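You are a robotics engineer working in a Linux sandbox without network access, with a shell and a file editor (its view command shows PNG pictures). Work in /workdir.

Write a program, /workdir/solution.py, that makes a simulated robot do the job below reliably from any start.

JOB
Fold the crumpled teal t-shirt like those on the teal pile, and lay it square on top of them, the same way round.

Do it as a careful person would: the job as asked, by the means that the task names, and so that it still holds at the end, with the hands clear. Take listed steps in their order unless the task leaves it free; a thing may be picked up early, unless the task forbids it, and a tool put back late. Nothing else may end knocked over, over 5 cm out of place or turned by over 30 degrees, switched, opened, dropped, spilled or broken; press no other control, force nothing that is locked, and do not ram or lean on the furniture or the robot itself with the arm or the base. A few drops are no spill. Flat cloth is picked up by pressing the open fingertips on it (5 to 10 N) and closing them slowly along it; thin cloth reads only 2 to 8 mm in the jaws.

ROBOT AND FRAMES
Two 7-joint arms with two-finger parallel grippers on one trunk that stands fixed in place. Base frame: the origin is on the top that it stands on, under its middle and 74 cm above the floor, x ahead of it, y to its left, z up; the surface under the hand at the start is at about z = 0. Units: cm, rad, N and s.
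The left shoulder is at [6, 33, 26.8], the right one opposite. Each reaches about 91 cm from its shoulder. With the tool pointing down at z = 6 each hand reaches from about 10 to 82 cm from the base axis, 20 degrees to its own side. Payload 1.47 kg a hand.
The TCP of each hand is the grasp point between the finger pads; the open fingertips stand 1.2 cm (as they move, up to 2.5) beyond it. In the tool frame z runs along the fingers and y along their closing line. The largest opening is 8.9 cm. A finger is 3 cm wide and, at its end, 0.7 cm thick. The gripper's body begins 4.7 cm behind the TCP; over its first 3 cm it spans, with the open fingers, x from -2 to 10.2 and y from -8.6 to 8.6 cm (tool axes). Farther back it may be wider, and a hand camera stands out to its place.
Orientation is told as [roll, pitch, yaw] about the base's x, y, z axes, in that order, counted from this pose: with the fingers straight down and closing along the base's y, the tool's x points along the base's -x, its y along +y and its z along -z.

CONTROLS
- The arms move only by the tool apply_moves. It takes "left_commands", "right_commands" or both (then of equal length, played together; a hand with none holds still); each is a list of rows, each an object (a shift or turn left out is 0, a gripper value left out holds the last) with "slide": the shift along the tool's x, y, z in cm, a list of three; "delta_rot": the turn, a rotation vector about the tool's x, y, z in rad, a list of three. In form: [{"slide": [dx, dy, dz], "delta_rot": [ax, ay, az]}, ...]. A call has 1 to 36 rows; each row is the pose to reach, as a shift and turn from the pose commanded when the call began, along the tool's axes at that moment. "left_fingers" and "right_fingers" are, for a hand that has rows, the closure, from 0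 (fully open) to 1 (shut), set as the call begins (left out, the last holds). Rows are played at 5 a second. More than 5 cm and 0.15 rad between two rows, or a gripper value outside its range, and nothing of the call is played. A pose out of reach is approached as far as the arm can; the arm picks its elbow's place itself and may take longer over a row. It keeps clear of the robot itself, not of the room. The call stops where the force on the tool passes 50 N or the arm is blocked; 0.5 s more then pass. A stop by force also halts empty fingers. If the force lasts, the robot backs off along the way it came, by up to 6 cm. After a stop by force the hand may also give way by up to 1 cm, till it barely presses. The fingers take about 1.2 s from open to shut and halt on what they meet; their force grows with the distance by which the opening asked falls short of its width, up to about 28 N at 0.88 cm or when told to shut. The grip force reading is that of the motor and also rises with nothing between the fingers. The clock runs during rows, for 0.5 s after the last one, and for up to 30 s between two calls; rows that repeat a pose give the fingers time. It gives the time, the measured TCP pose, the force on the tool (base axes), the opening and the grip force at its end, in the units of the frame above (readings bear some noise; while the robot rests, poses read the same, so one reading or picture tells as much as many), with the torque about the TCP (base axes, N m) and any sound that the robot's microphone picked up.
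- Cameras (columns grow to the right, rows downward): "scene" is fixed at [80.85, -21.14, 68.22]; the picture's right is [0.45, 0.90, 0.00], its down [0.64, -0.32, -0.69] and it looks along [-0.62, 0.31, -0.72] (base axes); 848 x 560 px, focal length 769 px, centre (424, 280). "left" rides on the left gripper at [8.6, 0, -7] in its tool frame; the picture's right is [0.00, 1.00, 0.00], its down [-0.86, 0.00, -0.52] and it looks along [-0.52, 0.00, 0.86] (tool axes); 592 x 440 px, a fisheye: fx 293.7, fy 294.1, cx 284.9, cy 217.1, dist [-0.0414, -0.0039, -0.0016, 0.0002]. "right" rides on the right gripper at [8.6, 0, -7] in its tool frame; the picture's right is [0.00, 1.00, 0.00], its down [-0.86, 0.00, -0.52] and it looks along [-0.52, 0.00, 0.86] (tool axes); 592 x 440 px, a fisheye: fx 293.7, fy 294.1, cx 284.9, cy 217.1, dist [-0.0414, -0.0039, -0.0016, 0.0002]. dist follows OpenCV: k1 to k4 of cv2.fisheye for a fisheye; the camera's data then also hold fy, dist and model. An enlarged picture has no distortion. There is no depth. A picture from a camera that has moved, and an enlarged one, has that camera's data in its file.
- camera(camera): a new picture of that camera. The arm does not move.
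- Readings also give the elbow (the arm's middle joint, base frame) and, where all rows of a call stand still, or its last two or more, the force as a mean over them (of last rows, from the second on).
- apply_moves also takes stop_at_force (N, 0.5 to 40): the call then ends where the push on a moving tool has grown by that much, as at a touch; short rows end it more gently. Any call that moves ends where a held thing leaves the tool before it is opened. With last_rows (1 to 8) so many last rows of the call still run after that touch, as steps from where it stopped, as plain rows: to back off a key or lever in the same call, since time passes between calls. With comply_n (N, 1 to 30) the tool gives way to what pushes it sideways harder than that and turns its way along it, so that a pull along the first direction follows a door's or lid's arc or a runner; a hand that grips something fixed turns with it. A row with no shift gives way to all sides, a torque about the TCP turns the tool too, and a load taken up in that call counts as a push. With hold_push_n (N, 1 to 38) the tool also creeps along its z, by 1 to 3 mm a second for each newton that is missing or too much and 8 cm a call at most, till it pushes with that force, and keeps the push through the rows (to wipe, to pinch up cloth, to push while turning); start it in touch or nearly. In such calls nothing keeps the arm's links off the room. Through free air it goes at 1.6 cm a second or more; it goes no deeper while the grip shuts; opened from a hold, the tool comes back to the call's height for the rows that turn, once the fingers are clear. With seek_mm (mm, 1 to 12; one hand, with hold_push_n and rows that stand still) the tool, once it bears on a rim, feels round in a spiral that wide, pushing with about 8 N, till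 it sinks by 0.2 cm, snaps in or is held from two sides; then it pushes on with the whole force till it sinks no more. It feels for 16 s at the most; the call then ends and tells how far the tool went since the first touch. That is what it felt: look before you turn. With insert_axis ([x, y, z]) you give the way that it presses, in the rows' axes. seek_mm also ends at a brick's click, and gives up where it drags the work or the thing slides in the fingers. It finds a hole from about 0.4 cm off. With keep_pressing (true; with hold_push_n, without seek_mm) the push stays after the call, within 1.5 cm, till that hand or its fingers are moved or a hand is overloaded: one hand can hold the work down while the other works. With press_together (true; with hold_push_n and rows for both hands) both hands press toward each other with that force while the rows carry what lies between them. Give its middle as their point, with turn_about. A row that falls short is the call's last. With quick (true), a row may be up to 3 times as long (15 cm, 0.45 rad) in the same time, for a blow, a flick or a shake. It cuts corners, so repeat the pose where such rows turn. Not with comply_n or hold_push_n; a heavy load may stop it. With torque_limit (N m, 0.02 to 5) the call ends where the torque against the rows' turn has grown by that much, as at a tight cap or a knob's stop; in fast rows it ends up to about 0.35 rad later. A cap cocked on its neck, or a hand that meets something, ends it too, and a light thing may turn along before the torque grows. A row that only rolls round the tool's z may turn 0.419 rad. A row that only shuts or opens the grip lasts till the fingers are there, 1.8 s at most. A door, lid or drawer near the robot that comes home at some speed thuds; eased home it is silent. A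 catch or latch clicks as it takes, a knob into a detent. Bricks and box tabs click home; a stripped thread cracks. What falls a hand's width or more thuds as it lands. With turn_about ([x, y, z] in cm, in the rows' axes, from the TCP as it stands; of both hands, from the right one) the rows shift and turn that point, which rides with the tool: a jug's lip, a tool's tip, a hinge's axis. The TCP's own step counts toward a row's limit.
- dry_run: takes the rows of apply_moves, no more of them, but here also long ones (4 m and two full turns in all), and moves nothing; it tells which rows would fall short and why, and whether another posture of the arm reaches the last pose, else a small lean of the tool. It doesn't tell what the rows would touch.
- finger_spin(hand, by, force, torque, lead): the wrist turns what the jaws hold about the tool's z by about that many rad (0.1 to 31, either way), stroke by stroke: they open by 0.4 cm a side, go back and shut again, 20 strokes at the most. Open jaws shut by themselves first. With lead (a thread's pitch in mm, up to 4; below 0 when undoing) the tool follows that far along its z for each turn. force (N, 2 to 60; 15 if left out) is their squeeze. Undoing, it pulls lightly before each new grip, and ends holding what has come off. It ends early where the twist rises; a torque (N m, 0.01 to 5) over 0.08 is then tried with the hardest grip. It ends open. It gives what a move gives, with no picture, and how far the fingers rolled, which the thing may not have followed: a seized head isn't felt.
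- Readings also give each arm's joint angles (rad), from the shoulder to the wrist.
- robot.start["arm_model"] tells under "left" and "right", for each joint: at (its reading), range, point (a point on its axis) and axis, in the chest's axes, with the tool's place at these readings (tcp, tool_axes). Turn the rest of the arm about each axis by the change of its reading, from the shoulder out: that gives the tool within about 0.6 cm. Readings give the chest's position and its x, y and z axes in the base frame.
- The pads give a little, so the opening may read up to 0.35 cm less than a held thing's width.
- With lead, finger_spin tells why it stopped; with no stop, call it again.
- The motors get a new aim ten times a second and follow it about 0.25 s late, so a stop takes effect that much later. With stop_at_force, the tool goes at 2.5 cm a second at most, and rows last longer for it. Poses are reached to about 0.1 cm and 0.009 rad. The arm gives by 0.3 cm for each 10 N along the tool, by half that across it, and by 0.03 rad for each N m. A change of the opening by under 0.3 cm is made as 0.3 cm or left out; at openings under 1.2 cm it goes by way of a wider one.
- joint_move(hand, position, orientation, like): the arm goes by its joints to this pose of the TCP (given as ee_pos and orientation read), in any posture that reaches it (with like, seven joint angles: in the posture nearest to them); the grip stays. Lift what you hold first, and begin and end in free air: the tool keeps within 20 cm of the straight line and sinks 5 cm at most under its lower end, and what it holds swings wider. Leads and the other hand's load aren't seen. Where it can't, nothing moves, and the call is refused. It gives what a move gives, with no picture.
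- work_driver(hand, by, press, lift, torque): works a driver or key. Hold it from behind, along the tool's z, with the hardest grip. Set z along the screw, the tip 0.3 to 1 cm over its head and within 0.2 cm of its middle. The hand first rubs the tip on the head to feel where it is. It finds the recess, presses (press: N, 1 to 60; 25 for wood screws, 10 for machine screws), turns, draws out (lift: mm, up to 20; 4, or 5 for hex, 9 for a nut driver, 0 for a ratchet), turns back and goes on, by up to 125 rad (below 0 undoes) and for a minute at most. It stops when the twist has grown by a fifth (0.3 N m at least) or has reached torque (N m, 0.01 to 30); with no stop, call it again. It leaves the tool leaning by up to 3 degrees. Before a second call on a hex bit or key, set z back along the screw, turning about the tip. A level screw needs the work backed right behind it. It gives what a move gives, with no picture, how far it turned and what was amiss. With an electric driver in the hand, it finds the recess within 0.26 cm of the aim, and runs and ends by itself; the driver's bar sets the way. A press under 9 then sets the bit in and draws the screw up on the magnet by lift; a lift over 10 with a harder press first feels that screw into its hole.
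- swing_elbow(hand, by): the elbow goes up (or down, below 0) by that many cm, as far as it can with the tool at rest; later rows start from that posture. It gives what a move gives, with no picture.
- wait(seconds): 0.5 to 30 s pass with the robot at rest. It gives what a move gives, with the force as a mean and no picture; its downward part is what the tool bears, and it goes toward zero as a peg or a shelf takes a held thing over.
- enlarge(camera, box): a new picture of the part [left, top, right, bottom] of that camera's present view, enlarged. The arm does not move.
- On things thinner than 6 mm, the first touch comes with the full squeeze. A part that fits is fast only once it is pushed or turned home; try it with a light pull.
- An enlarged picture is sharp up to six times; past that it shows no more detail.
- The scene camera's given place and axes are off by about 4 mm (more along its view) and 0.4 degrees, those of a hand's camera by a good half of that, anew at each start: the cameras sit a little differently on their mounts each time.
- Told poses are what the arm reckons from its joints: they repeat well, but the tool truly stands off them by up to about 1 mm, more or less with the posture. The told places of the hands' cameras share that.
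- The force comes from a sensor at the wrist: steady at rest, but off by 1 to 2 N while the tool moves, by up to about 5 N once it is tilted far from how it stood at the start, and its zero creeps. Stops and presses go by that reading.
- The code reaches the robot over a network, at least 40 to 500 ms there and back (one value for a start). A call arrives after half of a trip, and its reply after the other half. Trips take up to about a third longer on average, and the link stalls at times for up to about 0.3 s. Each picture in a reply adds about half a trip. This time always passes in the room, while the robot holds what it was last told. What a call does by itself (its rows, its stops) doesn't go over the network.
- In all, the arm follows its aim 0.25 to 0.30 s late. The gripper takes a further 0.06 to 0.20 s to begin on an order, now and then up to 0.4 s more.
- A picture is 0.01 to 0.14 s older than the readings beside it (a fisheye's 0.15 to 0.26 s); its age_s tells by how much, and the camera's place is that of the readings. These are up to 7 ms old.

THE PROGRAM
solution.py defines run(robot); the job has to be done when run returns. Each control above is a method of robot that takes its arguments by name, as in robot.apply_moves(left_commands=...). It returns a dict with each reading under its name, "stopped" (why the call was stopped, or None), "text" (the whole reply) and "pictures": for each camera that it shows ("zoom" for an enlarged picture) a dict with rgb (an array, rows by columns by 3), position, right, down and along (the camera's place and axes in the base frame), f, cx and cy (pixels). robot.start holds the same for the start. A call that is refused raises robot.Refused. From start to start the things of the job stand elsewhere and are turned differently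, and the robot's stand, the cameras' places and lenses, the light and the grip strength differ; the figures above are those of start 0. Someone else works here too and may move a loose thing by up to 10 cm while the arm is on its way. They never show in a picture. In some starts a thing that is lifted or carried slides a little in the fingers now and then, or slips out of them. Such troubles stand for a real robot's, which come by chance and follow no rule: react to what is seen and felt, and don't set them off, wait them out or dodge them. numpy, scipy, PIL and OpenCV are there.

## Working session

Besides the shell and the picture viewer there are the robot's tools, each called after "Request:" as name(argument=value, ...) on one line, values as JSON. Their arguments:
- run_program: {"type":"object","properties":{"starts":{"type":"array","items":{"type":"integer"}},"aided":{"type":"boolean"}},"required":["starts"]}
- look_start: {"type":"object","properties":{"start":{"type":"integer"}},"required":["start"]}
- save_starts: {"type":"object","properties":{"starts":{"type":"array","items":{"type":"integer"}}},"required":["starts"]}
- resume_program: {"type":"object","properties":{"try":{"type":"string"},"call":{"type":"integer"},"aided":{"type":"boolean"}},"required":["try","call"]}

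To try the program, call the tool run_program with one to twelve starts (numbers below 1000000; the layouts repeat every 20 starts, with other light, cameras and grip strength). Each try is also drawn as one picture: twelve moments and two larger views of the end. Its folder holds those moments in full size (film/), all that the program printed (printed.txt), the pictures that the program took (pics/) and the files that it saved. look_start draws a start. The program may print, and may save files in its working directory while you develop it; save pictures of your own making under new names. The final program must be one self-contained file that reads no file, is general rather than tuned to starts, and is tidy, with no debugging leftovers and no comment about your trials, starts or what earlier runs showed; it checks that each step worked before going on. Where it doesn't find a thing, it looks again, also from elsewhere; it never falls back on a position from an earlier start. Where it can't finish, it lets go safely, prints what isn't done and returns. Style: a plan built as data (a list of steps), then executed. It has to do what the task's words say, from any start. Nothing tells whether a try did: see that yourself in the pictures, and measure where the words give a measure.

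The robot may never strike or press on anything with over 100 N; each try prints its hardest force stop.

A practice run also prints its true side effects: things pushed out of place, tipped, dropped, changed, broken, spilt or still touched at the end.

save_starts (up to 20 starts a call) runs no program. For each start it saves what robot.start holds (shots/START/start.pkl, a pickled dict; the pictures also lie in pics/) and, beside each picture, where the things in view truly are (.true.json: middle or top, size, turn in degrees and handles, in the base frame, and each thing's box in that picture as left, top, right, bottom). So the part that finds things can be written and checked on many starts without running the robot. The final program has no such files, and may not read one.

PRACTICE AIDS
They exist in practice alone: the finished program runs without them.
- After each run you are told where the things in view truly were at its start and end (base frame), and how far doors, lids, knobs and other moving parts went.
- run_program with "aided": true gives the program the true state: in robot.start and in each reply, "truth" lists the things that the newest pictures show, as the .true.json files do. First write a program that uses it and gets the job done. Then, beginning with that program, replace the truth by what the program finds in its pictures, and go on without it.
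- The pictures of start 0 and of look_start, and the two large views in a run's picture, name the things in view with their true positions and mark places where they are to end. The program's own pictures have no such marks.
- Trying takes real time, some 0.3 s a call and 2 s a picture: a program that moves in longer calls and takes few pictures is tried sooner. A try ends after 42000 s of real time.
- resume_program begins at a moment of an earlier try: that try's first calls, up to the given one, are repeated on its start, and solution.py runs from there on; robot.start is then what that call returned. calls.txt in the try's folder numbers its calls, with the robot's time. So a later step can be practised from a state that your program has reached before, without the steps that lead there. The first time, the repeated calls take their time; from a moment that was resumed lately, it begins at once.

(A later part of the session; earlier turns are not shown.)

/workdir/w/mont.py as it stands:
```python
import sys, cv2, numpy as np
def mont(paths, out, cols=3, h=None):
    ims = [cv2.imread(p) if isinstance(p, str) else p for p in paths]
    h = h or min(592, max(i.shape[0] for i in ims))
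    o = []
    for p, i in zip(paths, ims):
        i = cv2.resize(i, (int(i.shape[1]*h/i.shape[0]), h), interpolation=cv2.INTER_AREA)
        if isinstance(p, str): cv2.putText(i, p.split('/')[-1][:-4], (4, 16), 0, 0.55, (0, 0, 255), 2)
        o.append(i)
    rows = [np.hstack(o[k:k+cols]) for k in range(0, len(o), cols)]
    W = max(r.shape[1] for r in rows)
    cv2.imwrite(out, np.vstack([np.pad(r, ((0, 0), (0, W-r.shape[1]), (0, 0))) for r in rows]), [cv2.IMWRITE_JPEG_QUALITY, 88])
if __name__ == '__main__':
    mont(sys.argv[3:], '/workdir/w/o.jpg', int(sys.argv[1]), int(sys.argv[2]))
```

```bash
cd /workdir && cat src/a_head.py src/b_poses.py src/c_arms.py src/dev0.py w/v.py w/e.py mk.sh
```

```text
"""Fold the crumpled teal t-shirt and lay it square on the teal pile.

The shirt is hung up by a cuff and the hem corner below it, and laid face down beside the pile.
Both sides are folded in and the hem is folded up. The packet is then lifted by its fold, which
turns it face up as it is laid on the pile. Lengths are in cm, in the base frame.
"""
from contextlib import suppress
from dataclasses import dataclass

import cv2
import numpy as np
from scipy.ndimage import map_coordinates
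from scipy.spatial.transform import Rotation


class Trouble(Exception):
    """A step did not work."""


class OutOfReach(Trouble):
    """An arm fell short of a pose."""


class Flaw(Trouble):
    """A step worked, but not neatly."""


# ------------------------------------------------------------------ poses
HANDS = ("left", "right")
SIDE = {"left": 1, "right": -1}
SHOULDER = {hand: np.array([6.0, 33.0 * side, 26.8]) for hand, side in SIDE.items()}
EASY_POSTURE = {"left": [0.5, -0.4, -0.1, 2.1, 0.2, 1.3, -1.2], "right": [0.2, -0.4, -0.2, 2.1, 0.0, 1.5, -1.5]}
DOWN = np.diag([-1.0, 1.0, -1.0])              # the tool's axes at zero roll, pitch and yaw
UP = np.array([0.0, 0.0, 1.0])
CAMERA = np.array([8.6, 0.0, -7.0])            # in the tool frame
WIDEST = 8.9
TIPS = 2.5                                     # shut fingertips beyond the TCP
WRIST = 24.7                                   # behind the TCP
ARM = 62.5                                     # from shoulder to wrist, nearly straight
HAND_BALLS = np.array([[0, 0, 0, 3], [0, 3, -8, 4.5], [0, -3, -8, 4.5], [*CAMERA, 2.3], [0, 0, -17, 5.5]])


def unit(v):
    return np.asarray(v, float) / np.linalg.norm(v)


def left_of(v):
    return np.array([-v[1], v[0]])


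def heading(v):
    return np.arctan2(v[1], v[0])


def xyz(xy, z):
    return np.array([xy[0], xy[1], z], float)


def turn(rotvec):
    return Rotation.from_rotvec(rotvec).as_matrix()


def upright(yaw):
    return turn(UP * yaw) @ DOWN


def closing_along(hand, line):
    """Upright axes whose fingers close along a level line, in the range that the wrist likes."""
    yaw = (heading(line) - np.pi / 2) * SIDE[hand] % np.pi
    return upright(yaw * SIDE[hand])


def lean(axes, toward, angle):
    """Tip the fingers toward a level direction."""
    return turn(np.cross(unit(xyz(toward, 0)), UP) * angle) @ axes


def strain(hand, tcp, axes):
    """How far from the shoulder the wrist has to be for this pose."""
    way = tcp - WRIST * axes[:, 2] - SHOULDER[hand]
    along = way @ axes[:, 2]
    return np.hypot(along, np.linalg.norm(way - along * axes[:, 2]) - 7.6)


def tips_at(hand, point, axes, toward=None):
    """The pose with the shut fingertips at a point, leaning as far as the arm's reach demands."""
    toward = point - SHOULDER[hand] if toward is None else toward
    for angle in np.arange(0, 1.31, 0.02):
        leaning = lean(axes, toward, angle)
        tcp = point - TIPS * leaning[:, 2]
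        if strain(hand, tcp, leaning) <= ARM:
            break
    for arm, shoulder in SHOULDER.items():
        room = 25 if arm == hand else 16
        while tcp[2] < 22 and np.linalg.norm((tcp - WRIST * leaning[:, 2] - shoulder)[:2]) < room and leaning[2, 2] < -0.8:
            leaning = lean(leaning, shoulder - point, 0.02)
            tcp = point - TIPS * leaning[:, 2]
    return tcp, leaning


def reaches(hand, point, axes):
    return strain(hand, *tips_at(hand, point, axes)) <= ARM


def arc(hand, start, end, axes, tilt, z, rise=0.8, spin=0.0):
    """Poses that swing the fingertips over a fold line; z holds the first and last height."""
    radius, way = np.linalg.norm(end - start) / 2, []
    for part in np.linspace(0, 1, 9)[1:]:
        place = start + (end - start) * (1 - np.cos(np.pi * part)) / 2
        height = np.interp(part, [0, 0.5], z) + rise * radius * np.sin(np.pi * part)
        way.append(tips_at(hand, xyz(place, height), lean(turn(UP * spin * min(1, 2 * part)) @ axes, start - end, tilt * part ** 0.5)))
    return way


def tips_beyond(opening):
    return np.interp(opening, [2.7, 4.0, 5.3, 7.1, WIDEST], [TIPS, 2.4, 2.25, 1.85, 1.2])


def pinch_pose(hand, xy, axes, opening, floor):
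    """The pose with the open fingertips astride a place and the lowest of them at a height."""
    sideways = left_of(axes[:2, 1])
    sideways = sideways * np.sign(sideways @ (xy - SHOULDER[hand][:2]))
    _, axes = tips_at(hand, xyz(xy, floor + 0.5), axes, sideways)
    drop = abs(axes[2, 1]) * (opening / 2 + 0.5) + abs(axes[2, 0]) * 1.2
    return xyz(xy, floor + drop) - tips_beyond(opening) * axes[:, 2], axes


def rows_through(starts, ways, step):
    """Cut each hand's way into equally many rows that are short enough to be played."""
    rows = {hand: [starts[hand]] for hand in ways}
    for goals in zip(*ways.values()):
        legs = {}
        for hand, (tcp, axes) in zip(ways, goals):
            here, now = rows[hand][-1]
            legs[hand] = here, now, tcp - here, Rotation.from_matrix(axes @ now.T).as_rotvec()
        count = max(max(np.linalg.norm(shift) / step, np.linalg.norm(spin) / 0.13) for _, _, shift, spin in legs.values())
        for part in np.linspace(0, 1, int(count) + 2)[1:]:
            for hand, (here, now, shift, spin) in legs.items():
                rows[hand].append((here + shift * part, turn(spin * part) @ now))
    return {hand: way[1:] for hand, way in rows.items()}


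def hand_gap(one, other):
    """The free space between two hands in these poses."""
    a, b = (tcp + HAND_BALLS[:, :3] @ axes.T for tcp, axes in (one, other))
    return (np.linalg.norm(a[:, None] - b, axis=2) - HAND_BALLS[:, 3] - HAND_BALLS[:, 3:]).min()


@dataclass
class Frame:
    """Level axes on the table: u across the shirt, v along it toward its collar."""
    origin: np.ndarray
    u: np.ndarray

    @property
    def v(self):
        return left_of(self.u)

    def place(self, a, b):
        return self.origin + a * self.u + b * self.v

    def local(self, xy):
        return (xy - self.origin) @ np.column_stack([self.u, self.v])

    def axes(self, hand):
        """Upright, closing along u, with the camera on the side of the other hand."""
        return upright(heading(self.u) + SIDE[hand] * np.pi / 2)


BASE = Frame(np.zeros(2), np.array([1.0, 0.0]))


# ------------------------------------------------------------------ arms
class Arms:
    """The robot's controls in terms of base-frame poses, with a watch on what the hands hold."""

    def __init__(self, robot):
        self.robot = robot
        self.state = robot.start
        self.holding = set()
        self.trail = []                        # both hands' poses since the cloth was taken

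    def pose(self, hand):
        angles = self.state[hand + "_orientation"]
        return np.array(self.state[hand + "_ee_pos"], float), Rotation.from_euler("xyz", angles).as_matrix() @ DOWN

    def tips(self, hand):
        tcp, axes = self.pose(hand)
        return tcp + TIPS * axes[:, 2]

    def has_cloth(self, hand):
        return self.state[hand + "_gripper_width"] > 0.02

    def play(self, rows, opening=None, **call):
        """One call of apply_moves; rows maps hands to lists of poses."""
        poses = [rows.get(hand) or [self.pose(hand)] * max(map(len, rows.values())) for hand in HANDS]
        gap_now = hand_gap(*map(self.pose, HANDS))
        if min(map(hand_gap, *poses)) < min(0.5, gap_now - 0.1):
            raise Trouble("the hands would meet")
        for hand, way in rows.items():
            tcp, axes = self.pose(hand)
            call[hand + "_commands"] = [{"slide": (axes.T @ (p - tcp)).tolist(),
                                         "delta_rot": Rotation.from_matrix(axes.T @ r).as_rotvec().tolist()} for p, r in way]
            if opening is not None:
                call[hand + "_fingers"] = 1 - opening / WIDEST
        self.trail = self.trail + [tuple(map(self.pose, HANDS))] if self.holding else []
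        self.state = self.robot.apply_moves(**call)
        if self.holding and not self.state["stopped"]:
            self.trail += list(zip(*poses))[1::2]
        lost = {hand for hand in self.holding if not self.has_cloth(hand)}
        self.holding -= lost
        if lost:
            raise Trouble("the cloth slipped out of the " + " and ".join(sorted(lost)) + " hand")
        if self.state["stopped"]:
            raise Trouble("a move was stopped: " + str(self.state["stopped"]))

    def move(self, ways, opening=None, step=4.5, rest=0):
        """Take the hands through their lists of poses; a row that falls short is passed over."""
        misses = 0
        while True:
            rows = rows_through({hand: self.pose(hand) for hand in ways}, ways, step)
            rows = {hand: way + way[-1:] * rest for hand, way in rows.items()}
            count = len(next(iter(rows.values())))
            self.play({hand: way[:36] for hand, way in rows.items()}, opening)
            done = min(count, 36)
            if "out of reach" in self.state["text"]:
                misses += 1
                off = np.max([[np.linalg.norm(p - self.pose(hand)[0]) for p, _ in way[:36]] for hand, way in rows.items()], 0)
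                done = len(off) - np.argmin(off[::-1])
                if off.min() > 3 or misses > 5:
                    raise OutOfReach("a pose is out of reach")
            if done >= count - rest:
                return
            ways = {hand: way[done:count - rest] for hand, way in rows.items()}
            opening, step = None, step + 0.1

    def grip(self, hands, opening, rows):
        self.play({hand: [self.pose(hand)] * rows for hand in hands}, opening)

    def put_back(self):
        """Carry what is still held back the way it came, let go, and raise the hands."""
        held, self.holding = self.holding, set()
        if held and self.trail:
            self.move(dict(zip(HANDS, zip(*self.trail[::-1]))))
        Release(opening=5).do(self)

    def withdraw(self):
        """End with empty hands clear of the work, as far as the arms still can."""
        for step in (self.put_back, lambda: self.grip(HANDS, WIDEST, 4), lambda: self.unwind("left"), lambda: self.unwind("right")):
            with suppress(Trouble, self.robot.Refused):
                step()

    def unwind(self, hand, posture=None, onward=()):
        """Raise an empty hand and take it by its joints to an easy posture, and on, if the other arm leaves room."""
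        tcp, axes = self.pose(hand)
        way = tcp[:2] - SHOULDER[hand][:2]
        place = SHOULDER[hand][:2] + unit(way) * np.clip(np.linalg.norm(way), 35, 55)
        with suppress(Trouble):
            if tcp[2] < 24:
                self.move({hand: [(xyz(tcp, 26), axes)]})
        with suppress(self.robot.Refused):
            for tcp, axes in [(xyz(place, 32), BASE.axes(hand)), *onward]:
                self.state = self.robot.joint_move(hand=hand, position=tcp.tolist(), like=posture or EASY_POSTURE[hand],
                                                   orientation=Rotation.from_matrix(axes @ DOWN).as_euler("xyz").tolist())

    def approach(self, poses, opening=None):
        """Take empty hands to poses in free air; an arm that winds up on the way goes there again by its joints."""
        ways = {hand: [pose] for hand, pose in poses.items()}
        with suppress(OutOfReach):
            self.move(ways, opening, rest=1)
        stuck = [hand for hand in poses if max(abs(np.array(self.state[hand + "_joint angles"][::2])) - (2.6, 2.6, 2.9, 2.9)) > 0]
        for hand in stuck:
            self.unwind(hand, onward=[(xyz(poses[hand][0], max(poses[hand][0][2], 20)), poses[hand][1])])
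        if any(np.linalg.norm(tcp - self.pose(hand)[0]) > 0.5 for hand, (tcp, _) in poses.items()):
            self.move(ways, rest=1)

    def awkward(self, hand):
        joints = self.state[hand + "_joint angles"]
        return abs(joints[1]) > 1.2 or abs(joints[2]) > 1.2 or abs(joints[4]) > 1.6 or not 0 < joints[5] < 2.6

    def feel(self, hand, point, axes):
        """The height of what lies a little below a point."""
        self.move({hand: [tips_at(hand, point + rise * UP, axes) for rise in (8, 0)]}, 0)
        self.play({hand: [self.pose(hand)] * 20}, hold_push_n=4)
        height = self.tips(hand)[2] + 0.1
        self.move({hand: [tips_at(hand, point + 15 * UP, axes)]})
        return height

    def picture(self, hand):
        return self.robot.camera(camera=hand)["pictures"][hand]

    def close_up(self, hand, point, half):
        """An enlarged picture of what lies within `half` of a point."""
        whole = self.picture(hand)
        u, v = project(whole, point)
        size = half * whole["f"] / np.linalg.norm(point - whole["position"])
        box = np.clip([u - size, v - size, u + size, v + size], 0, whole["rgb"].shape[1::-1] * 2)
        return self.robot.enlarge(camera=hand, box=box.astype(int).tolist())["pictures"]["zoom"]

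    def hover(self, spots, frame, height=38):
        """Hold the open hands' cameras over places on the table, as near as they reach."""
        poses = {}
        for hand, spot in spots.items():
            if self.awkward(hand):
                self.unwind(hand)
            axes = lean(frame.axes(hand), -SIDE[hand] * frame.v, 0.35)
            tcp = xyz(spot - (axes @ CAMERA)[:2], height)
            while strain(hand, tcp, axes) > ARM - 1:
                tcp = tcp - xyz(unit((tcp - SHOULDER[hand])[:2]), 0)
            poses[hand] = tcp, axes
        self.approach(poses, WIDEST)

    def look(self, spots, frame):
        self.hover(spots, frame)
        return [self.picture(hand) for hand in spots]

    def run(self, steps):
        for step in steps:
            step.do(self)


@dataclass
class Move:
    """Take the hands through lists of poses."""
    ways: dict
    opening: float = None
    step: float = 4.5
    rest: int = 0

    def do(self, arms):
        arms.move(self.ways, self.opening, self.step, self.rest)


@dataclass
class Approach:
    """Take the empty hands to poses in free air."""
    poses: dict
    opening: float

    def do(self, arms):
        arms.approach(self.poses, self.opening)


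@dataclass
class Pinch:
    """Come down on the cloth and shut the fingers, again if they catch too little or too much."""
    spots: dict                                # hand: (place, tool axes)
    opening: float
    floor: float = 0.05                        # the height of the lowest fingertip
    deeper: float = 0.15
    thinnest: float = 0.0
    thickest: float = 2.0
    inward: tuple = (0, 0)                     # the way to more cloth
    rake: bool = False                         # the finger on that side stays in place
    shirt: object = None                       # as it was seen; it must still lie there

    def do(self, arms):
        floor, further = dict.fromkeys(self.spots, self.floor), 0
        for attempt in range(4):
            opening = self.opening + 2 * further
            poses = {hand: pinch_pose(hand, xy + np.multiply(self.inward, further), axes, opening, floor[hand])
                     for hand, (xy, axes) in self.spots.items() if hand not in arms.holding}
            if attempt:
                arms.grip(poses, 4, 1)
            arms.approach({hand: (tcp + 5 * UP, axes) for hand, (tcp, axes) in poses.items()}, opening)
            if self.shirt and not all(self.shirt.still_in(arms.picture(hand)) for hand in poses):
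                raise Trouble("the shirt has been moved")
            arms.play({hand: [(tcp + rise * UP, axes) for rise in (2.5, 0)] for hand, (tcp, axes) in poses.items()}, stop_at_force=20)
            rise = max(0, tips_beyond(4.4) - tips_beyond(opening))
            closing = np.minimum(np.arange(1, opening * 0.67 + 3) / (opening * 0.67), 1)
            shift = xyz(unit(self.inward), 0) * opening / 2 if self.rake else 0
            arms.play({hand: [(tcp + rise * min(1, 2 * part) * UP + part * shift, axes) for part in closing]
                       for hand, (tcp, axes) in poses.items()}, 0)
            weak = [hand for hand in poses if arms.has_cloth(hand) and arms.state[hand + "_grip_force"] < 15]
            if weak:
                arms.grip(weak, 0, 3)
            for hand in poses:
                width = arms.state[hand + "_gripper_width"]
                if not arms.has_cloth(hand):
                    floor[hand] -= self.deeper
                elif self.thinnest < width < self.thickest or attempt == 3:
                    arms.holding.add(hand)
                elif width >= self.thickest:
                    floor[hand] += 0.7 * self.deeper
            if arms.holding >= set(self.spots):
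                return
            further = min(further + (1 if self.thinnest else 0.25), 2)
        raise Trouble("the fingers did not catch the cloth")


@dataclass
class Gather:
    """Add the cloth that lies ahead to what the hands hold: one finger pins, the other reaches out and draws in."""
    pins: dict                                 # hand: (place, tool axes)
    ahead: np.ndarray
    opening: float

    def poses(self, openings, slope, floor):
        """The hands' poses at these openings; the reaching finger is at the floor when wide open, the pinning one higher by the slope."""
        ways = {}
        for hand, (place, axes) in self.pins.items():
            tcp, axes = pinch_pose(hand, place + self.ahead * self.opening / 2, lean(axes, -self.ahead, slope / self.opening), self.opening, floor)
            ways[hand] = [(tcp - xyz(self.ahead * (self.opening - max(w, 0.9)) / 2, 0) - (tips_beyond(w) - tips_beyond(self.opening)) * axes[:, 2], axes)
                          for w in openings]
        return ways

    def do(self, arms):
        held = {hand: arms.state[hand + "_gripper_width"] for hand in self.pins}
        openings = np.clip(np.arange(1.5, self.opening + 4.5, 1.5), 0, self.opening)
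        for floor in (0, -0.15, -0.3):
            arms.holding.clear()
            for opening in np.linspace(0, self.opening, 5)[1:]:
                arms.move(self.poses([opening], -1.6, P["pin"]), opening)
            arms.play(rows_through({hand: arms.pose(hand) for hand in HANDS}, self.poses([self.opening], P["pin"], floor), 1), stop_at_force=20)
            arms.move(self.poses(self.opening - openings, P["pin"], floor), 0)
            arms.grip(HANDS, 0, 3)
            if all(arms.state[hand + "_gripper_width"] > width + 0.1 for hand, width in held.items()):
                arms.holding.update(self.pins)
                return
        raise Trouble("the shoulders were not caught")


@dataclass
class Tauten:
    """Draw the hands apart till the pull of the cloth between them has grown by so much."""
    pull: float
    shares: tuple = (1, 1)                     # cm a step, for the left and the right hand
    most: int = 8

    def do(self, arms):
        line = unit(xyz(arms.pose("left")[0] - arms.pose("right")[0], 0))
        pulls = []
        for _ in range(self.most):
            pulls.append(np.subtract(arms.state["right_ft_force"], arms.state["left_ft_force"]) @ line / 2)
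            if pulls[-1] - min(pulls) > self.pull:
                return
            arms.move({hand: [(arms.pose(hand)[0] + SIDE[hand] * share * line, arms.pose(hand)[1])]
                       for hand, share in zip(HANDS, self.shares)})


@dataclass
class Release:
    """Open the fingers a little, draw them out of the cloth and rise."""
    hands: tuple = HANDS
    opening: float = 3.1
    rise: bool = True

    def do(self, arms):
        arms.holding -= set(self.hands)
        arms.grip(self.hands, self.opening, 2 if self.opening < 4 else 4)
        poses = {hand: arms.pose(hand) for hand in self.hands}
        if self.rise:
            with suppress(OutOfReach):
                arms.move({hand: [(tcp - 4 * axes[:, 2] + rise * UP, axes) for rise in (0.5, 8)] for hand, (tcp, axes) in poses.items()})


# ---- development harness
import os, re, time, builtins, json
START = int((re.findall(r"start(\d+)", os.getcwd()) or [0])[0])
_log = open("log.txt", "a")
def print(*a, **k):
    builtins.print(*a, file=_log); _log.flush()
class Spy:
    def __init__(s, r): s.r = r; s.start = r.start; s.Refused = r.Refused; s.t0 = time.time(); s.n = 0; s.truth = {}; s.note(r.start)
    def note(s, l):
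        for t in l.get("truth") or []: s.truth.setdefault(t["name"], {}); s.truth[t["name"]][t["centre"][2] > 2.5 if "folded" in t["name"] else 0] = t
    def __getattr__(s, name):
        def call(**k):
            l = getattr(s.r, name)(**k); s.n += 1; s.note(l)
            if name in ("apply_moves", "joint_move", "wait", "swing_elbow"):
                extra = [x for x in l["text"].split("\n") if not x.startswith(("t:", "left_", "right_", "chest", "left joints", "right joints"))]
                f = lambda v, n=1: ",".join(f"{x:.{n}f}" for x in v)
                print(f"#{s.n} t={l['t']:.0f} {name[:5]}", " | ".join(
                    f"{f(l[h+'_ee_pos'])} o{f(l[h+'_orientation'],2)} F{f(l[h+'_ft_force'])} w{l[h+'_gripper_width']} g{l[h+'_grip_force']:.0f} j{f(l[h+'_joint angles'])} e{f(l[h+'_elbow'],0)}" for h in HANDS), *[e[:260] for e in extra])
            return l
        return call
def truth(robot, tag=""):
    t = robot.truth.get("teal t-shirt", {}).get(0); p = robot.truth.get("folded teal t-shirt", {}).get(True)
    if t: print("   TRUTH", tag, t["own_corners"], "neck", t["neck"], "open", t["lies_open"], "top", t["top_z"], "pile", p and (p["centre"], p["yaw"]), "box", t["corners"], t["centre"])
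def save_pics(name, pics):
    import pickle; pickle.dump(pics, open(name + ".pkl", "wb"))
def vary():
    P["late"] = 1.5; P["early"] = (-1, 1)[START % 2]
def resume2(job):
    pass
LAY = {1: (42, 35), 4: (47, 50), 7: (47, 35), 8: (42, 50), 16: (42, 50), 19: (42, 50), 11: (42, 45), 12: (37, 45), 18: (47, 50)}
def say(text):
    print("SAY", text); builtins.print(text[:150])
def resume(job):
    c = np.array(LAY.get(START % 20, (47, 45)), float)
    job.pile = Pile(Frame(c + (0.4, 0), BASE.u), 35.3, 28.2, 3.5, Frame(c + (0.8, 0), BASE.u)); job.bench = Frame(np.array([min(43.5, c[0] + 6), min(c[1] - 19.4, 26)]), BASE.u)
    resume2(job)
real_run = run
def run(robot):
    np.set_printoptions(precision=2, suppress=True, legacy="1.25")
    vary(); real_run(Spy(robot))
cd /workdir; cat src/[a-z]_*.py src/dev0.py w/v.py w/e.py > solution.py; python3 -m pyflakes solution.py 2>/dev/null; python3 -c "import ast;ast.parse(open('solution.py').read())"
```

```bash
cd /workdir && cat src/d_see.py src/e_read.py; cat w/fin.py w/co.py w/ed.py; ls runs | tail -14; ls runs/089_start300
```

```text
# ------------------------------------------------------------------ pictures
CELL = 0.2                                     # cm per cell of a top view


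def project(pic, points):
    """Pixel places of base-frame points; those out of view land far outside."""
    d = np.asarray(points, float) - pic["position"]
    x, y, z = d @ pic["right"], d @ pic["down"], d @ pic["along"]
    if pic.get("model") == "fisheye":
        r = np.hypot(x, y) + 1e-9
        angle = np.arctan2(r, z)
        scale, hidden = angle * np.polyval([*pic["dist"][::-1], 1], angle ** 2) / r, angle > 0.95
    else:
        scale, hidden = 1 / np.maximum(z, 1), z < 1
    u = pic["cx"] + pic["f"] * x * scale
    v = pic["cy"] + pic.get("fy", pic["f"]) * y * scale
    return np.where(hidden, -1e4, u).astype("f4"), np.where(hidden, -1e4, v).astype("f4")


def free_of_hand(pic, shut=False):
    """The part of a hand camera's picture that its own gripper leaves free."""
    v, u = np.indices(pic["rgb"].shape[:2])
    across, down = abs(u - pic["cx"]) / pic["f"], (v - pic["cy"]) / pic["f"]
    finger = (across < 0.2) & (down > 0.05) if shut else (across > 0.28) & (down > 0.1 + np.maximum(across - 0.55, 0) * 1.7)
    return ~finger & (down < 0.52)


def cells(low, high, size):
    return np.dstack(np.meshgrid(np.arange(low[0], high[0], size), np.arange(low[1], high[1], size), indexing="ij"))


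def at_height(xy, z):
    return np.concatenate([xy, np.full_like(xy[..., :1], z)], -1)


def colours(rgb):
    """Where a picture is teal, where it has the print's yellow, and its brightness."""
    r, g, b = np.moveaxis(np.log(cv2.GaussianBlur(rgb.astype("f4"), (0, 0), 0.7) + 6), 2, 0)
    return (g - r > 0.38) & (b - r > 0.22), np.minimum(r, g) - b > 0.7, g


class TopView:
    """Pictures laid on a level plane, each place taken from the camera most nearly above it."""
    LOW, HIGH = np.array([-20.0, -85.0]), np.array([115.0, 90.0])

    def __init__(self, pics, z, shut=False):
        self.xy = cells(self.LOW, self.HIGH, CELL)
        slant = np.full(self.xy.shape[:2], np.inf)
        self.rgb = np.zeros(slant.shape + (3,), "u1")
        for pic in pics:
            u, v = project(pic, at_height(self.xy, z))
            off = np.linalg.norm(self.xy - pic["position"][:2], axis=2) / (pic["position"][2] - z)
            better = (cv2.remap(free_of_hand(pic, shut).astype("u1"), u, v, cv2.INTER_NEAREST) > 0) & (off < slant)
            slant[better] = off[better]
            self.rgb[better] = cv2.remap(pic["rgb"], u, v, cv2.INTER_CUBIC, borderMode=cv2.BORDER_REPLICATE)[better]
        self.seen = np.isfinite(slant)
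        self.teal, self.yellow, _ = colours(self.rgb)

    def blobs(self, pile=None):
        """The teal things in view, largest first, leaving out the pile if it is given."""
        teal = self.teal & ~pile.covers(self.xy, 2.5) if pile else self.teal
        near_teal = cv2.morphologyEx(teal.astype("u1"), cv2.MORPH_CLOSE, disc(4)) > 0
        cloth = teal | (near_teal & cv2.dilate(self.yellow.astype("u1"), disc(0.8)).astype(bool))
        cloth = cv2.morphologyEx(cloth.astype("u1"), cv2.MORPH_OPEN, disc(0.2))
        cloth = cv2.morphologyEx(cloth, cv2.MORPH_CLOSE, disc(0.6))
        contours, _ = cv2.findContours(cloth, cv2.RETR_EXTERNAL, cv2.CHAIN_APPROX_NONE)
        found = [Blob(self, contour) for contour in contours if cv2.contourArea(contour) * CELL ** 2 > 120]
        return sorted(found, key=lambda blob: -blob.area)

    def nearest_with_print(self, place):
        blobs = [blob for blob in self.blobs() if blob.print_area > 20]
        return min(blobs, key=lambda blob: np.linalg.norm(blob.middle - place), default=None)

    def label(self, near, forward):
        """The frame of the oblong print near a place, with u across it."""
        yellow = self.yellow & (np.linalg.norm(self.xy - near, axis=2) < 15)
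        points = self.xy[cv2.morphologyEx(yellow.astype("u1"), cv2.MORPH_CLOSE, disc(1)) > 0]
        if len(points) * CELL ** 2 < 20:
            raise Trouble("the print does not show")
        across = np.linalg.eigh(np.cov(points.T))[1][:, 0]
        return Frame(points.mean(0), across * np.sign(across @ forward))


def disc(radius):
    return cv2.getStructuringElement(cv2.MORPH_ELLIPSE, (2 * round(radius / CELL) + 1,) * 2)


class Blob:
    """One teal thing in a top view."""

    def __init__(self, view, contour):
        self.contour = contour
        self.mask = cv2.drawContours(np.zeros(view.seen.shape, "u1"), [contour], 0, 1, cv2.FILLED)
        self.outline = view.LOW + contour[:, 0, ::-1] * CELL
        self.points = view.xy[self.mask > 0]
        self.core = view.xy[cv2.erode(self.mask, disc(1.8)) > 0]
        self.print = view.xy[(self.mask > 0) & view.yellow]
        self.middle = self.points.mean(0)
        self.area = len(self.points) * CELL ** 2
        self.print_area = len(self.print) * CELL ** 2
        self.whole = view.seen[cv2.dilate(self.mask, disc(0.6)) > 0].all()
        self.box = cv2.boxPoints(cv2.minAreaRect(self.outline.astype("f4"))).astype(float)
        self.fill = self.area / np.prod(np.linalg.norm(self.box[1:3] - self.box[:2], axis=1))

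    def still_in(self, pic):
        """Whether a new picture shows no bare table where this lay."""
        teal, yellow, bright = colours(pic["rgb"])
        if not teal.any():
            return False
        bare = ~teal & ~yellow & (bright > np.median(bright[teal]))
        bare = cv2.erode(bare.astype("u1"), np.ones((5, 5))) & free_of_hand(pic)
        u, v = project(pic, at_height(self.core, 0.5))
        close = np.linalg.norm(self.core - pic["position"][:2], axis=1) < 22
        return CELL ** 2 * (close & (map_coordinates(bare, [v, u], order=0) > 0)).sum() < 15

    def notches(self):
        """The outline's bays, deepest first, as (depth, shore from rim to rim)."""
        hull = np.sort(cv2.convexHull(self.contour, returnPoints=False)[:, 0])
        bays = []
        for i, j in zip(hull, np.roll(hull, -1)):
            shore = np.roll(self.outline, -i, 0)[:(j - i) % len(self.outline) + 1]
            if np.linalg.norm(shore[-1] - shore[0]) > 1:
                depth = abs((shore - shore[0]) @ left_of(unit(shore[-1] - shore[0])))
                bays.append((depth.max(), shore))
        return sorted(bays, key=lambda bay: -bay[0])


def relief(pics, middle, half, blur):
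    """Heights around a place from the parallax between pictures: (places, heights)."""
    size, levels = 0.125, np.arange(-1, 13, 0.2)
    xy = cells(middle - half, middle + half, size)

    def smooth(image, cm):
        return cv2.GaussianBlur(image, (0, 0), cm / size)

    greys = [cv2.GaussianBlur(np.log(pic["rgb"].astype("f4").sum(2) + 20), (0, 0), 1) for pic in pics]
    match = []
    for z in levels:
        laid = [cv2.remap(grey, *project(pic, at_height(xy, z)), cv2.INTER_LINEAR) for pic, grey in zip(pics, greys)]
        laid = [image - smooth(image, 0.5) for image in laid]
        laid = [image / np.sqrt(smooth(image ** 2, 0.5) + 1e-5) for image in laid]
        match.append(smooth(sum(a * b for i, a in enumerate(laid) for b in laid[:i]), blur))
    return xy, cv2.medianBlur(levels[np.argmax(match, 0)].astype("f4"), 5)


# ------------------------------------------------------------------ shapes
COLLAR = 15.6                                  # from tip to tip


@dataclass
class Pile:
    frame: Frame                               # at its middle; u runs from the collar to the fold
    length: float
    width: float
    top: float
    label: Frame = None                        # the print on top
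    pics: list = None                          # that it was measured in

    @classmethod
    def of(cls, blob, top):
        short, long = sorted(np.diff(blob.box[:3], axis=0), key=np.linalg.norm)
        middle = blob.box.mean(0)
        u = unit(long) * np.copysign(1, (blob.middle - middle) @ long)      # the collar's end is the emptier one
        return cls(Frame(middle, u), np.linalg.norm(long), np.linalg.norm(short), top)

    def covers(self, xy, margin):
        return (abs(self.frame.local(xy)) < np.array([self.length, self.width]) / 2 + margin).all(-1)


class Heap:
    """The crumpled shirt: its axis from the collar's end, the hem corner, and roughly the cuff."""

    def __init__(self, blob):
        depth, shore = blob.notches()[0]
        if depth < 2.5 or not blob.print_area:
            raise Trouble("no hem corner shows on the heap")
        axis = np.linalg.eigh(np.cov(blob.points.T))[1][:, 1]
        self.axis = axis * np.sign((blob.middle - blob.print.mean(0)) @ axis)
        if shore[0] @ self.axis > shore[-1] @ self.axis:
            shore = shore[::-1]
        across = left_of(self.axis)
        self.inward = across * np.sign((blob.middle - shore[-1]) @ across)
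        tongue = shore[np.linalg.norm(shore - shore[-1], axis=1) < 6]
        tip = tongue[np.argmax(tongue @ (-self.axis - 0.7 * self.inward))]
        self.hem = tip + 0.7 * self.axis
        self.cuff = self.hem - 0.9 * self.axis + 10.6 * self.inward


def sleeve_crest(pics, near):
    """The steep edge of the sleeve that lies on the heap: (place, uphill direction, height)."""
    xy, heights = relief(pics, near, 6, 0.35)
    size = xy[1, 0, 0] - xy[0, 0, 0]
    slope = np.dstack(np.gradient(cv2.GaussianBlur(heights, (0, 0), 0.5 / size)))
    uphill = unit(slope[np.linalg.norm(xy - near, axis=2) < 2.5].mean(0))
    steps = np.arange(-3, 4, 0.1)
    band = near + steps[:, None, None] * uphill + np.linspace(-1.5, 1.5, 7)[:, None] * left_of(uphill)
    profile = np.median(map_coordinates(heights, np.moveaxis((band - xy[0, 0]) / size, 2, 0), order=1), 1)
    rise = profile[10:] - profile[:-10]
    foot = np.argmax(rise[:-10])
    if rise[foot] < 1:
        raise Trouble("no sleeve shows on the heap")
    return near + steps[foot + 5] * uphill, uphill, profile[foot:foot + 20].max()


class Flat:
    """The edges of the spread or folded shirt, in a frame that runs along its far side."""

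    def __init__(self, blob, bench):
        self.blob = blob
        self.set_frame(bench)
        along = np.arange(self.end + 4, self.top - 7)
        if len(along) < 8:
            raise Trouble("the shirt is bunched up")
        slope, offset = np.polyfit(along, [self.sides(b)[1] for b in along], 1)
        self.set_frame(Frame(bench.place(offset + slope * self.top, self.top), unit(bench.u - slope * bench.v)))
        self.length = self.top - self.end

    def set_frame(self, frame):
        self.frame, self.points = frame, frame.local(self.blob.points)
        self.end, self.top = np.percentile(self.points[:, 1], 1), self.points[:, 1].max()

    def extent(self, axis, at):
        line = self.points[abs(self.points[:, 1 - axis] - at) < 0.5, axis]
        if not len(line):
            raise Trouble("the shirt is out of shape")
        return line.min(), line.max()

    def sides(self, b):
        return self.extent(0, b)

    def ends(self, a):
        return self.extent(1, a)

    def sticking_out(self, side):
        """A place to pinch what sticks out beyond the near side in the collar's half, or None."""
        out = self.points[(self.points[:, 0] < side - 1.2) & (self.points[:, 1] > self.top - 33)]
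        if len(out) * CELL ** 2 < 3:
            return None
        tip = out[:, 0].min()
        return np.array([tip + 0.8, np.median(out[out[:, 0] < tip + 2.5, 1])])

    def neck(self):
        """Where across the shirt the dip of the neck lies, or None."""
        for depth, shore in self.blob.notches():
            rims = self.frame.local(shore[[0, -1]])
            if 1 < depth < 3.2 and rims[:, 1].min() > self.top - 2.8 and abs(np.ptp(rims[:, 0]) - COLLAR) < 1.9:
                return rims[:, 0].mean()
        return None

    def collar(self):
        """The collar's middle, from its near tip if the far one does not show."""
        return self.neck() or topmost(self.points, -30, -16)[0] + COLLAR / 2


def topmost(points, low, high):
    """Of the points in a band along the shirt, the one furthest toward the collar's end."""
    band = points[(low < points[:, 0]) & (points[:, 0] < high)]
    if not len(band):
        raise Trouble("the shirt is out of shape")
    return band[np.argmax(band[:, 1])]


"""fin.py runs...: final pile, ortho-rectified by its own relief, pile box (true centre) and +-2.5 box; prints edges"""
exec(open('/workdir/w/base.py').read())
from vis import load
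import re
ims=[]
for r in sys.argv[1:]:
    log=open(f'{r}/log.txt').read()
    if '\nend ' not in log: print(r,'no end'); continue
    ps=pickle.load(open(sorted(glob.glob(f'{r}/pile*.pkl'))[int(os.environ.get('K',-1))],'rb')) if glob.glob(f'{r}/pile*.pkl') else [load(f) for f in sorted(glob.glob(f'{r}/pics/*_left.png'))[-2:]]
    t=re.findall(r'TRUTH.* neck (\[.*?\]) open \S+ top (\S+) pile \((\[.*?\]), (\S+)\)',log)
    if t: neck,top,c,yaw=map(eval,t[-1]); c=np.array(c[:2]); a=np.radians(yaw-90)
    else:
        m=re.findall(r'\npile .*?origin=array\((\[.*?\])\), u=array\((\[.*?\])\)','\n'+log)[0]; c=np.array({1:(42,35),4:(47,50),7:(47,35),8:(42,50),16:(42,50),19:(42,50),11:(42,45),12:(37,45),18:(47,50)}.get(int(r.split('start')[1])%20,(47,45)),float); a=np.radians(1); neck=None; top=0
    F=Frame(c,np.array([np.cos(a),np.sin(a)]))
    g=cells((-23,-19),(23,19),0.125); xy=c+g[...,:1]*F.u+g[...,1:]*F.v
    hxy,h=relief(ps,c,24,0.8)
    H=map_coordinates(h,np.moveaxis((xy-hxy[0,0])/0.125,2,0),order=0,mode='nearest')
    Z=np.interp(g[...,0],[-17,-10,0,17],[4.6,5.5,5.8,6.0])
    w=np.clip((g[...,0]+3)/6,0,1)[...,None]
    L=[cv2.remap(p['rgb'],*project(p,np.dstack([xy,Z])),cv2.INTER_CUBIC) for p in ps]
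    im=np.where(g[...,:1]<0,L[0],L[-1]); teal,yel,_=colours(im)
    m=cv2.morphologyEx((teal|yel).astype('u1'),cv2.MORPH_CLOSE,np.ones((7,7)))>0; m=cv2.morphologyEx(m.astype('u1'),cv2.MORPH_OPEN,np.ones((3,3)))>0
    p=g[m]; lo,hi=p.min(0),p.max(0); core=cv2.erode(m.astype('u1'),np.ones((49,49)))>0
    print(r[5:],'u %.1f..%.1f (%.1f) v %.1f..%.1f (%.1f) fill %.2f'%(lo[0],hi[0],hi[0]-lo[0],lo[1],hi[1],hi[1]-lo[1],m.sum()*0.125**2/np.prod(hi-lo)),'h',np.percentile(H[core],[10,50,90]).round(1),'top',top,'neck',neck and F.local(np.array(neck[:2])).round(1))
    im=np.ascontiguousarray(np.clip(im*(np.array([65,145,130])/np.median(im[teal],0)),0,255).astype('u1')[...,::-1])
    for e,col in ((0,(255,255,255)),(2.5,(0,0,255))):
        cv2.rectangle(im,(int((19-14-e)*8),int((23-17.2-e)*8)),(int((19+14+e)*8),int((23+17.8+e)*8)),col,1)
    cv2.putText(im,r[5:],(4,14),0,0.5,(0,0,255),1); ims.append(im)
mont(ims,'/workdir/w/o.jpg',6,300)
import re,sys
for r in sys.argv[1:]:
    log=open(f'{r}/log.txt').read()
    if '== fold_near_side' not in log or '\nlabel' not in log: continue
    a=re.findall(r'collar at \[\s*(\S+)\s+(\S+)\s*\] \[\s*(\S+)\s+(\S+)\s*\] (\S+)',log)[-1]
    pre,post=log.split('== fold_near_side',1)
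    c=[float(x) for x in re.findall(r'\nflat .* collar \S+ (\S+) sides',pre)]
    s=eval(re.findall(r'\nflat .* sides (.*)',post.split('== bring_hem')[0])[-1])
    lab=re.findall(r'\nlabel \[\s*(\S+)\s+(\S+)\s*\]',log)
    print(r[-3:],'span',re.findall(r'span (\S+)',log)[-1][:4],'near',*a[:2],'far',*a[2:4],'crease',a[4][:4],'collar',' '.join('%.1f'%x for x in c),'w',' '.join('%.1f'%(b-a) for a,b in s[::2]),'lab',*[l[1] for l in lab])
import re
class Ed:
    def __init__(s,p): s.p='/workdir/src/'+p; s.s=open(s.p).read()
    def sub(s,a,b):
        assert s.s.count(a)==1,(s.s.count(a),a); s.s=s.s.replace(a,b); s.save()
    def func(s,name,new):
        m=re.search(r'^(def|class) %s\b.*?\n\n\n'%name,s.s,re.S|re.M); s.s=s.s[:m.start()]+(new.strip('\n')+'\n\n\n' if new else '')+s.s[m.end():]; s.save()
    def save(s): open(s.p,'w').write(s.s)
088_start304
088_start307
089_start300
089_start302
089_start303
089_start306
089_start308
089_start309
089_start310
089_start312
089_start313
089_start315
089_start321
089_start327
calls.txt
film
film.png
log.txt
look015.pkl
look045.pkl
look059.pkl
look081.pkl
look091.pkl
look104.pkl
mid039.pkl
pics
pile009.pkl
pile108.pkl
pile136.pkl
pile148.pkl
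printed.txt
solution.py
```

```bash
cd /workdir && python3 w/co.py runs/088_* runs/089_* 2>&1 | cut -c1-260
```

```text
290 span 54.8 near -9.7 -0.1 far 6.3 1.1 crease 14.4 collar -13.6 -13.5 -12.8 w 26.4 27.0 27.2 26.6 lab -0.18 -0.68
291 span 54.9 near -9.1 -0.7 far 5.9 0.9 crease 14.5 collar -14.3 -14.2 w 27.4 27.0 27.4 27.6 lab 0.71 0.13
292 span 53.1 near -10.3 0.9 far 6.3 0.5 crease 14.5 collar -14.9 -14.1 w 28.8 26.7 26.8 27.6 lab 1.63 2.33 1.52
293 span 52.6 near -11.1 2.1 far 4.5 2.9 crease 14.5 collar -14.3 -14.2 -13.9 -13.1 w 27.0 26.8 28.2 27.2 lab 0.7 0.06
294 span 54.6 near -9.1 1.3 far 6.3 2.1 crease 15.5 collar -15.2 -14.1 w 27.2 27.2 27.8 27.2 lab 0.03 -0.19
295 span 54.9 near -6.9 0.3 far 7.7 0.9 crease 16.6 collar -15.1 -14.7 w 28.1 26.7 25.6 26.2 lab -0.39 -0.74
296 span 54.6 near -9.7 1.8 far 6.1 2. crease 15.4 collar -14.7 -13.7 w 27.0 27.2 27.6 27.0 lab 0.59 0.15
298 span 54.6 near -7.9 0.2 far 7.1 0.8 crease 15.8 collar -15.3 -14.2 w 28.2 27.6 27.4 26.6 lab -1.2 -1.26
299 span 54.5 near -6.9 0. far 7.7 0.4 crease 16.4 collar -15.0 -14.4 w 28.2 26.6 27.6 27.2 lab 0.9 0.08
304 span 54.7 near -7.9 -0.2 far 6.9 0.6 crease 15.6 collar -14.4 -13.2 w 27.6 25.8 25.8 27.6 lab -2.24 -1.79
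307 span 54.7 near -10.7 0.1 far 5.1 0.9 crease 13.8 collar -13.5 -12.4 w 27.2 26.4 26.6 27.0 lab -0.4 -0.92
300 span 54.5 near -6.7 -0.7 far 8.5 -0.1 crease 16.2 collar -14.2 -12.2 w 28.0 25.5 23.5 28.1 lab -1.14 -1.3
302 span 54.5 near -6.5 -1.7 far 7.5 0.3 crease 15.8 collar -14.3 -13.5 w 27.0 26.2 26.8 26.8 lab -0.66 -0.78
303 span 54.2 near -7.1 -2.1 far 8.5 -1.5 crease 15.2 collar -14.3 -14.1 w 28.4 26.6 26.4 26.4 lab 0.24 -0.11
306 span 54.2 near -6.1 -1.1 far 9.1 -0.7 crease 16.4 collar -14.0 -13.4 w 26.5 26.6 27.2 27.6 lab 0.18 0.32
308 span 56.7 near -4.9 -3.4 far 9.5 -3. crease 16.1 collar -14.2 -13.1 w 27.8 27.0 26.4 26.0 lab -0.69 -1.11
309 span 56.8 near -7.3 -4.9 far 7.9 -3.3 crease 13.7 collar -11.4 -9.6 w 24.9 24.5 24.6 26.2 lab -1.29 -1.61
310 span 56.8 near -5.1 -3.1 far 9.9 -1.9 crease 16.1 collar -13.4 -12.6 w 27.9 25.6 25.2 24.8 lab -2.17 -2.8 -3.04
312 span 54.4 near -7.8 -0.5 far 9. -1.1 crease 15.5 collar -13.8 -14.1 w 28.0 27.0 27.2 27.2 lab -1.07 -1.65
313 span 56.7 near -7.1 -6.7 far 7.7 -4.5 crease 12.9 collar -12.7 -12.7 w 26.6 24.6 23.6 25.3 lab -1.77 -0.89
315 span 54.2 near -5.7 -0.9 far 9.1 -0.1 crease 16.8 collar -14.2 -13.0 w 27.6 26.8 26.6 26.4 lab -0.77 -0.54
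321 span 56.9 near -5.3 -1.9 far 9.9 -1.3 crease 16.6 collar -12.7 -12.5 w 27.1 26.8 26.5 25.4 lab -1.81 -2.56 -2.79
327 span 54.7 near -7.3 -0.9 far 8.1 -0.1 crease 15.7 collar -14.1 -13.9 w 28.4 27.0 27.4 27.2 lab -1.04 -0.96
```

```bash
cd /workdir && grep -A2 "^def vary" runs/088_start290/solution.py; head -c 1500 runs/089_start300/calls.txt; echo; python3 w/fin.py runs/089_* | cut -c1-150; cat w/base.py; nproc
```

```text
def vary():
    P["skew"] = (0.3, 0.23)[START % 2]
def resume2(job):
1 2.2 s joint_move
2 4.6 s joint_move
3 6.4 s apply_moves
4 6.6 s camera
5 6.9 s camera
6 8.9 s apply_moves
7 9.2 s camera
8 10.8 s apply_moves
9 11.1 s camera
10 14.0 s apply_moves
11 18.7 s apply_moves
12 20.3 s apply_moves
13 22.6 s apply_moves
14 22.9 s camera
15 23.2 s camera
16 25.6 s apply_moves
17 25.8 s camera
18 26.2 s enlarge
19 27.6 s apply_moves
20 27.8 s camera
21 28.2 s enlarge
22 29.7 s apply_moves
23 29.9 s camera
24 30.2 s enlarge
25 30.6 s camera
26 32.7 s apply_moves
27 33.0 s camera
28 35.9 s apply_moves
29 37.6 s apply_moves
30 39.7 s apply_moves
31 43.2 s apply_moves
32 46.0 s apply_moves
33 47.8 s apply_moves
34 54.1 s apply_moves
35 55.1 s apply_moves
36 57.2 s apply_moves
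37 64.6 s apply_moves
38 67.3 s apply_moves
39 67.6 s camera
40 71.2 s apply_moves
41 72.9 s apply_moves
42 74.6 s apply_moves
43 76.8 s apply_moves
44 77.0 s camera
45 77.3 s camera
46 80.2 s apply_moves
47 80.5 s camera
48 80.8 s camera
49 83.7 s apply_moves
50 85.4 s apply_moves
51 89.8 s apply_moves
52 90.7 s apply_moves
53 91.7 s apply_moves
54 95.4 s apply_moves
55 97.4 s apply_moves
56 98.7 s apply_moves
57 101.2 s apply_moves
58 101.5 s camera
59 101.8 s camera
60 104.7 s apply_moves
61 104.9 s camera
62 105.3 s camera
63 108.2 s apply_moves
64 110.0 s apply_moves
65 111.3 s apply_moves
66 113.1 s apply_moves
67 114.4 s apply_moves
68 114.7 s camera
69 117.5 s apply_moves
70 119.5 s apply_moves
71 121.0 s apply_moves
72 122.4 s apply_moves
73 122.6 s camera
74 125.4 s apply_
089_start300 u -17.2..20.0 (37.2) v -14.0..14.0 (28.0) fill 0.93 h [4.8 6.6 7.4] top 0 neck None
089_start302 u -16.9..19.4 (36.2) v -14.0..14.8 (28.8) fill 0.92 h [5.4 6.4 7.2] top 0 neck None
089_start303 u -17.2..19.9 (37.1) v -13.8..14.2 (28.0) fill 0.92 h [5.2 6.2 7.2] top 0 neck None
089_start306 u -18.2..18.9 (37.1) v -14.2..14.2 (28.5) fill 0.91 h [4.6 5.6 6.4] top 0 neck None
089_start308 u -18.2..18.5 (36.8) v -15.4..13.8 (29.1) fill 0.91 h [5.4 6.6 7. ] top 0 neck None
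089_start309 u -17.8..19.9 (37.6) v -13.6..13.9 (27.5) fill 0.90 h [5.2 6.6 7.6] top 0 neck None
089_start310 u -17.9..18.9 (36.8) v -16.1..14.8 (30.9) fill 0.83 h [5.  7.  9.2] top 0 neck None
089_start312 u -18.0..19.2 (37.2) v -16.1..13.8 (29.9) fill 0.92 h [5.4 6.2 6.8] top 0 neck None
089_start313 u -17.1..20.0 (37.1) v -14.2..14.1 (28.4) fill 0.88 h [5.6 6.8 7.8] top 0 neck None
089_start315 u -17.8..19.1 (36.9) v -14.1..13.9 (28.0) fill 0.92 h [4.6 5.4 6.2] top 0 neck None
089_start321 u -18.1..18.6 (36.8) v -16.6..13.8 (30.4) fill 0.91 h [5.4 6.2 7. ] top 0 neck None
089_start327 u -18.2..18.5 (36.8) v -14.8..14.8 (29.5) fill 0.90 h [5.2 6.2 7. ] top 0 neck None
import sys, glob, pickle, os
sys.path.insert(0, '/workdir/w')
for f in sorted(glob.glob('/workdir/src/[a-z]_*.py')): exec(compile(open(f).read(), f, 'exec'))
from mont import mont
def pk(run, name): return pickle.load(open(f'/workdir/runs/{run}/{name}.pkl', 'rb'))
class Canvas:
    def __init__(s, view, lo, hi, k=1):
        i0, j0 = ((np.array(lo) - view.LOW) / CELL).astype(int); i1, j1 = ((np.array(hi) - view.LOW) / CELL).astype(int)
        s.lo = view.LOW + np.array([i0, j0]) * CELL; s.k = k / CELL
        s.im = cv2.resize(np.ascontiguousarray(view.rgb[i0:i1, j0:j1, ::-1]), None, fx=k, fy=k)
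    def px(s, p): return tuple(int(round(x)) for x in ((np.array(p)[:2] - s.lo) * s.k)[::-1])
    def dot(s, p, c=(0, 0, 255), m=0): cv2.drawMarker(s.im, s.px(p), c, m, 8, 1)
    def line(s, pts, c=(255, 255, 255), closed=True): cv2.polylines(s.im, [np.array([s.px(p) for p in pts], 'i4')], closed, c, 1)
    def text(s, t, y=14): cv2.putText(s.im, t, (3, y), 0, 0.45, (0, 0, 255), 1)
2
```

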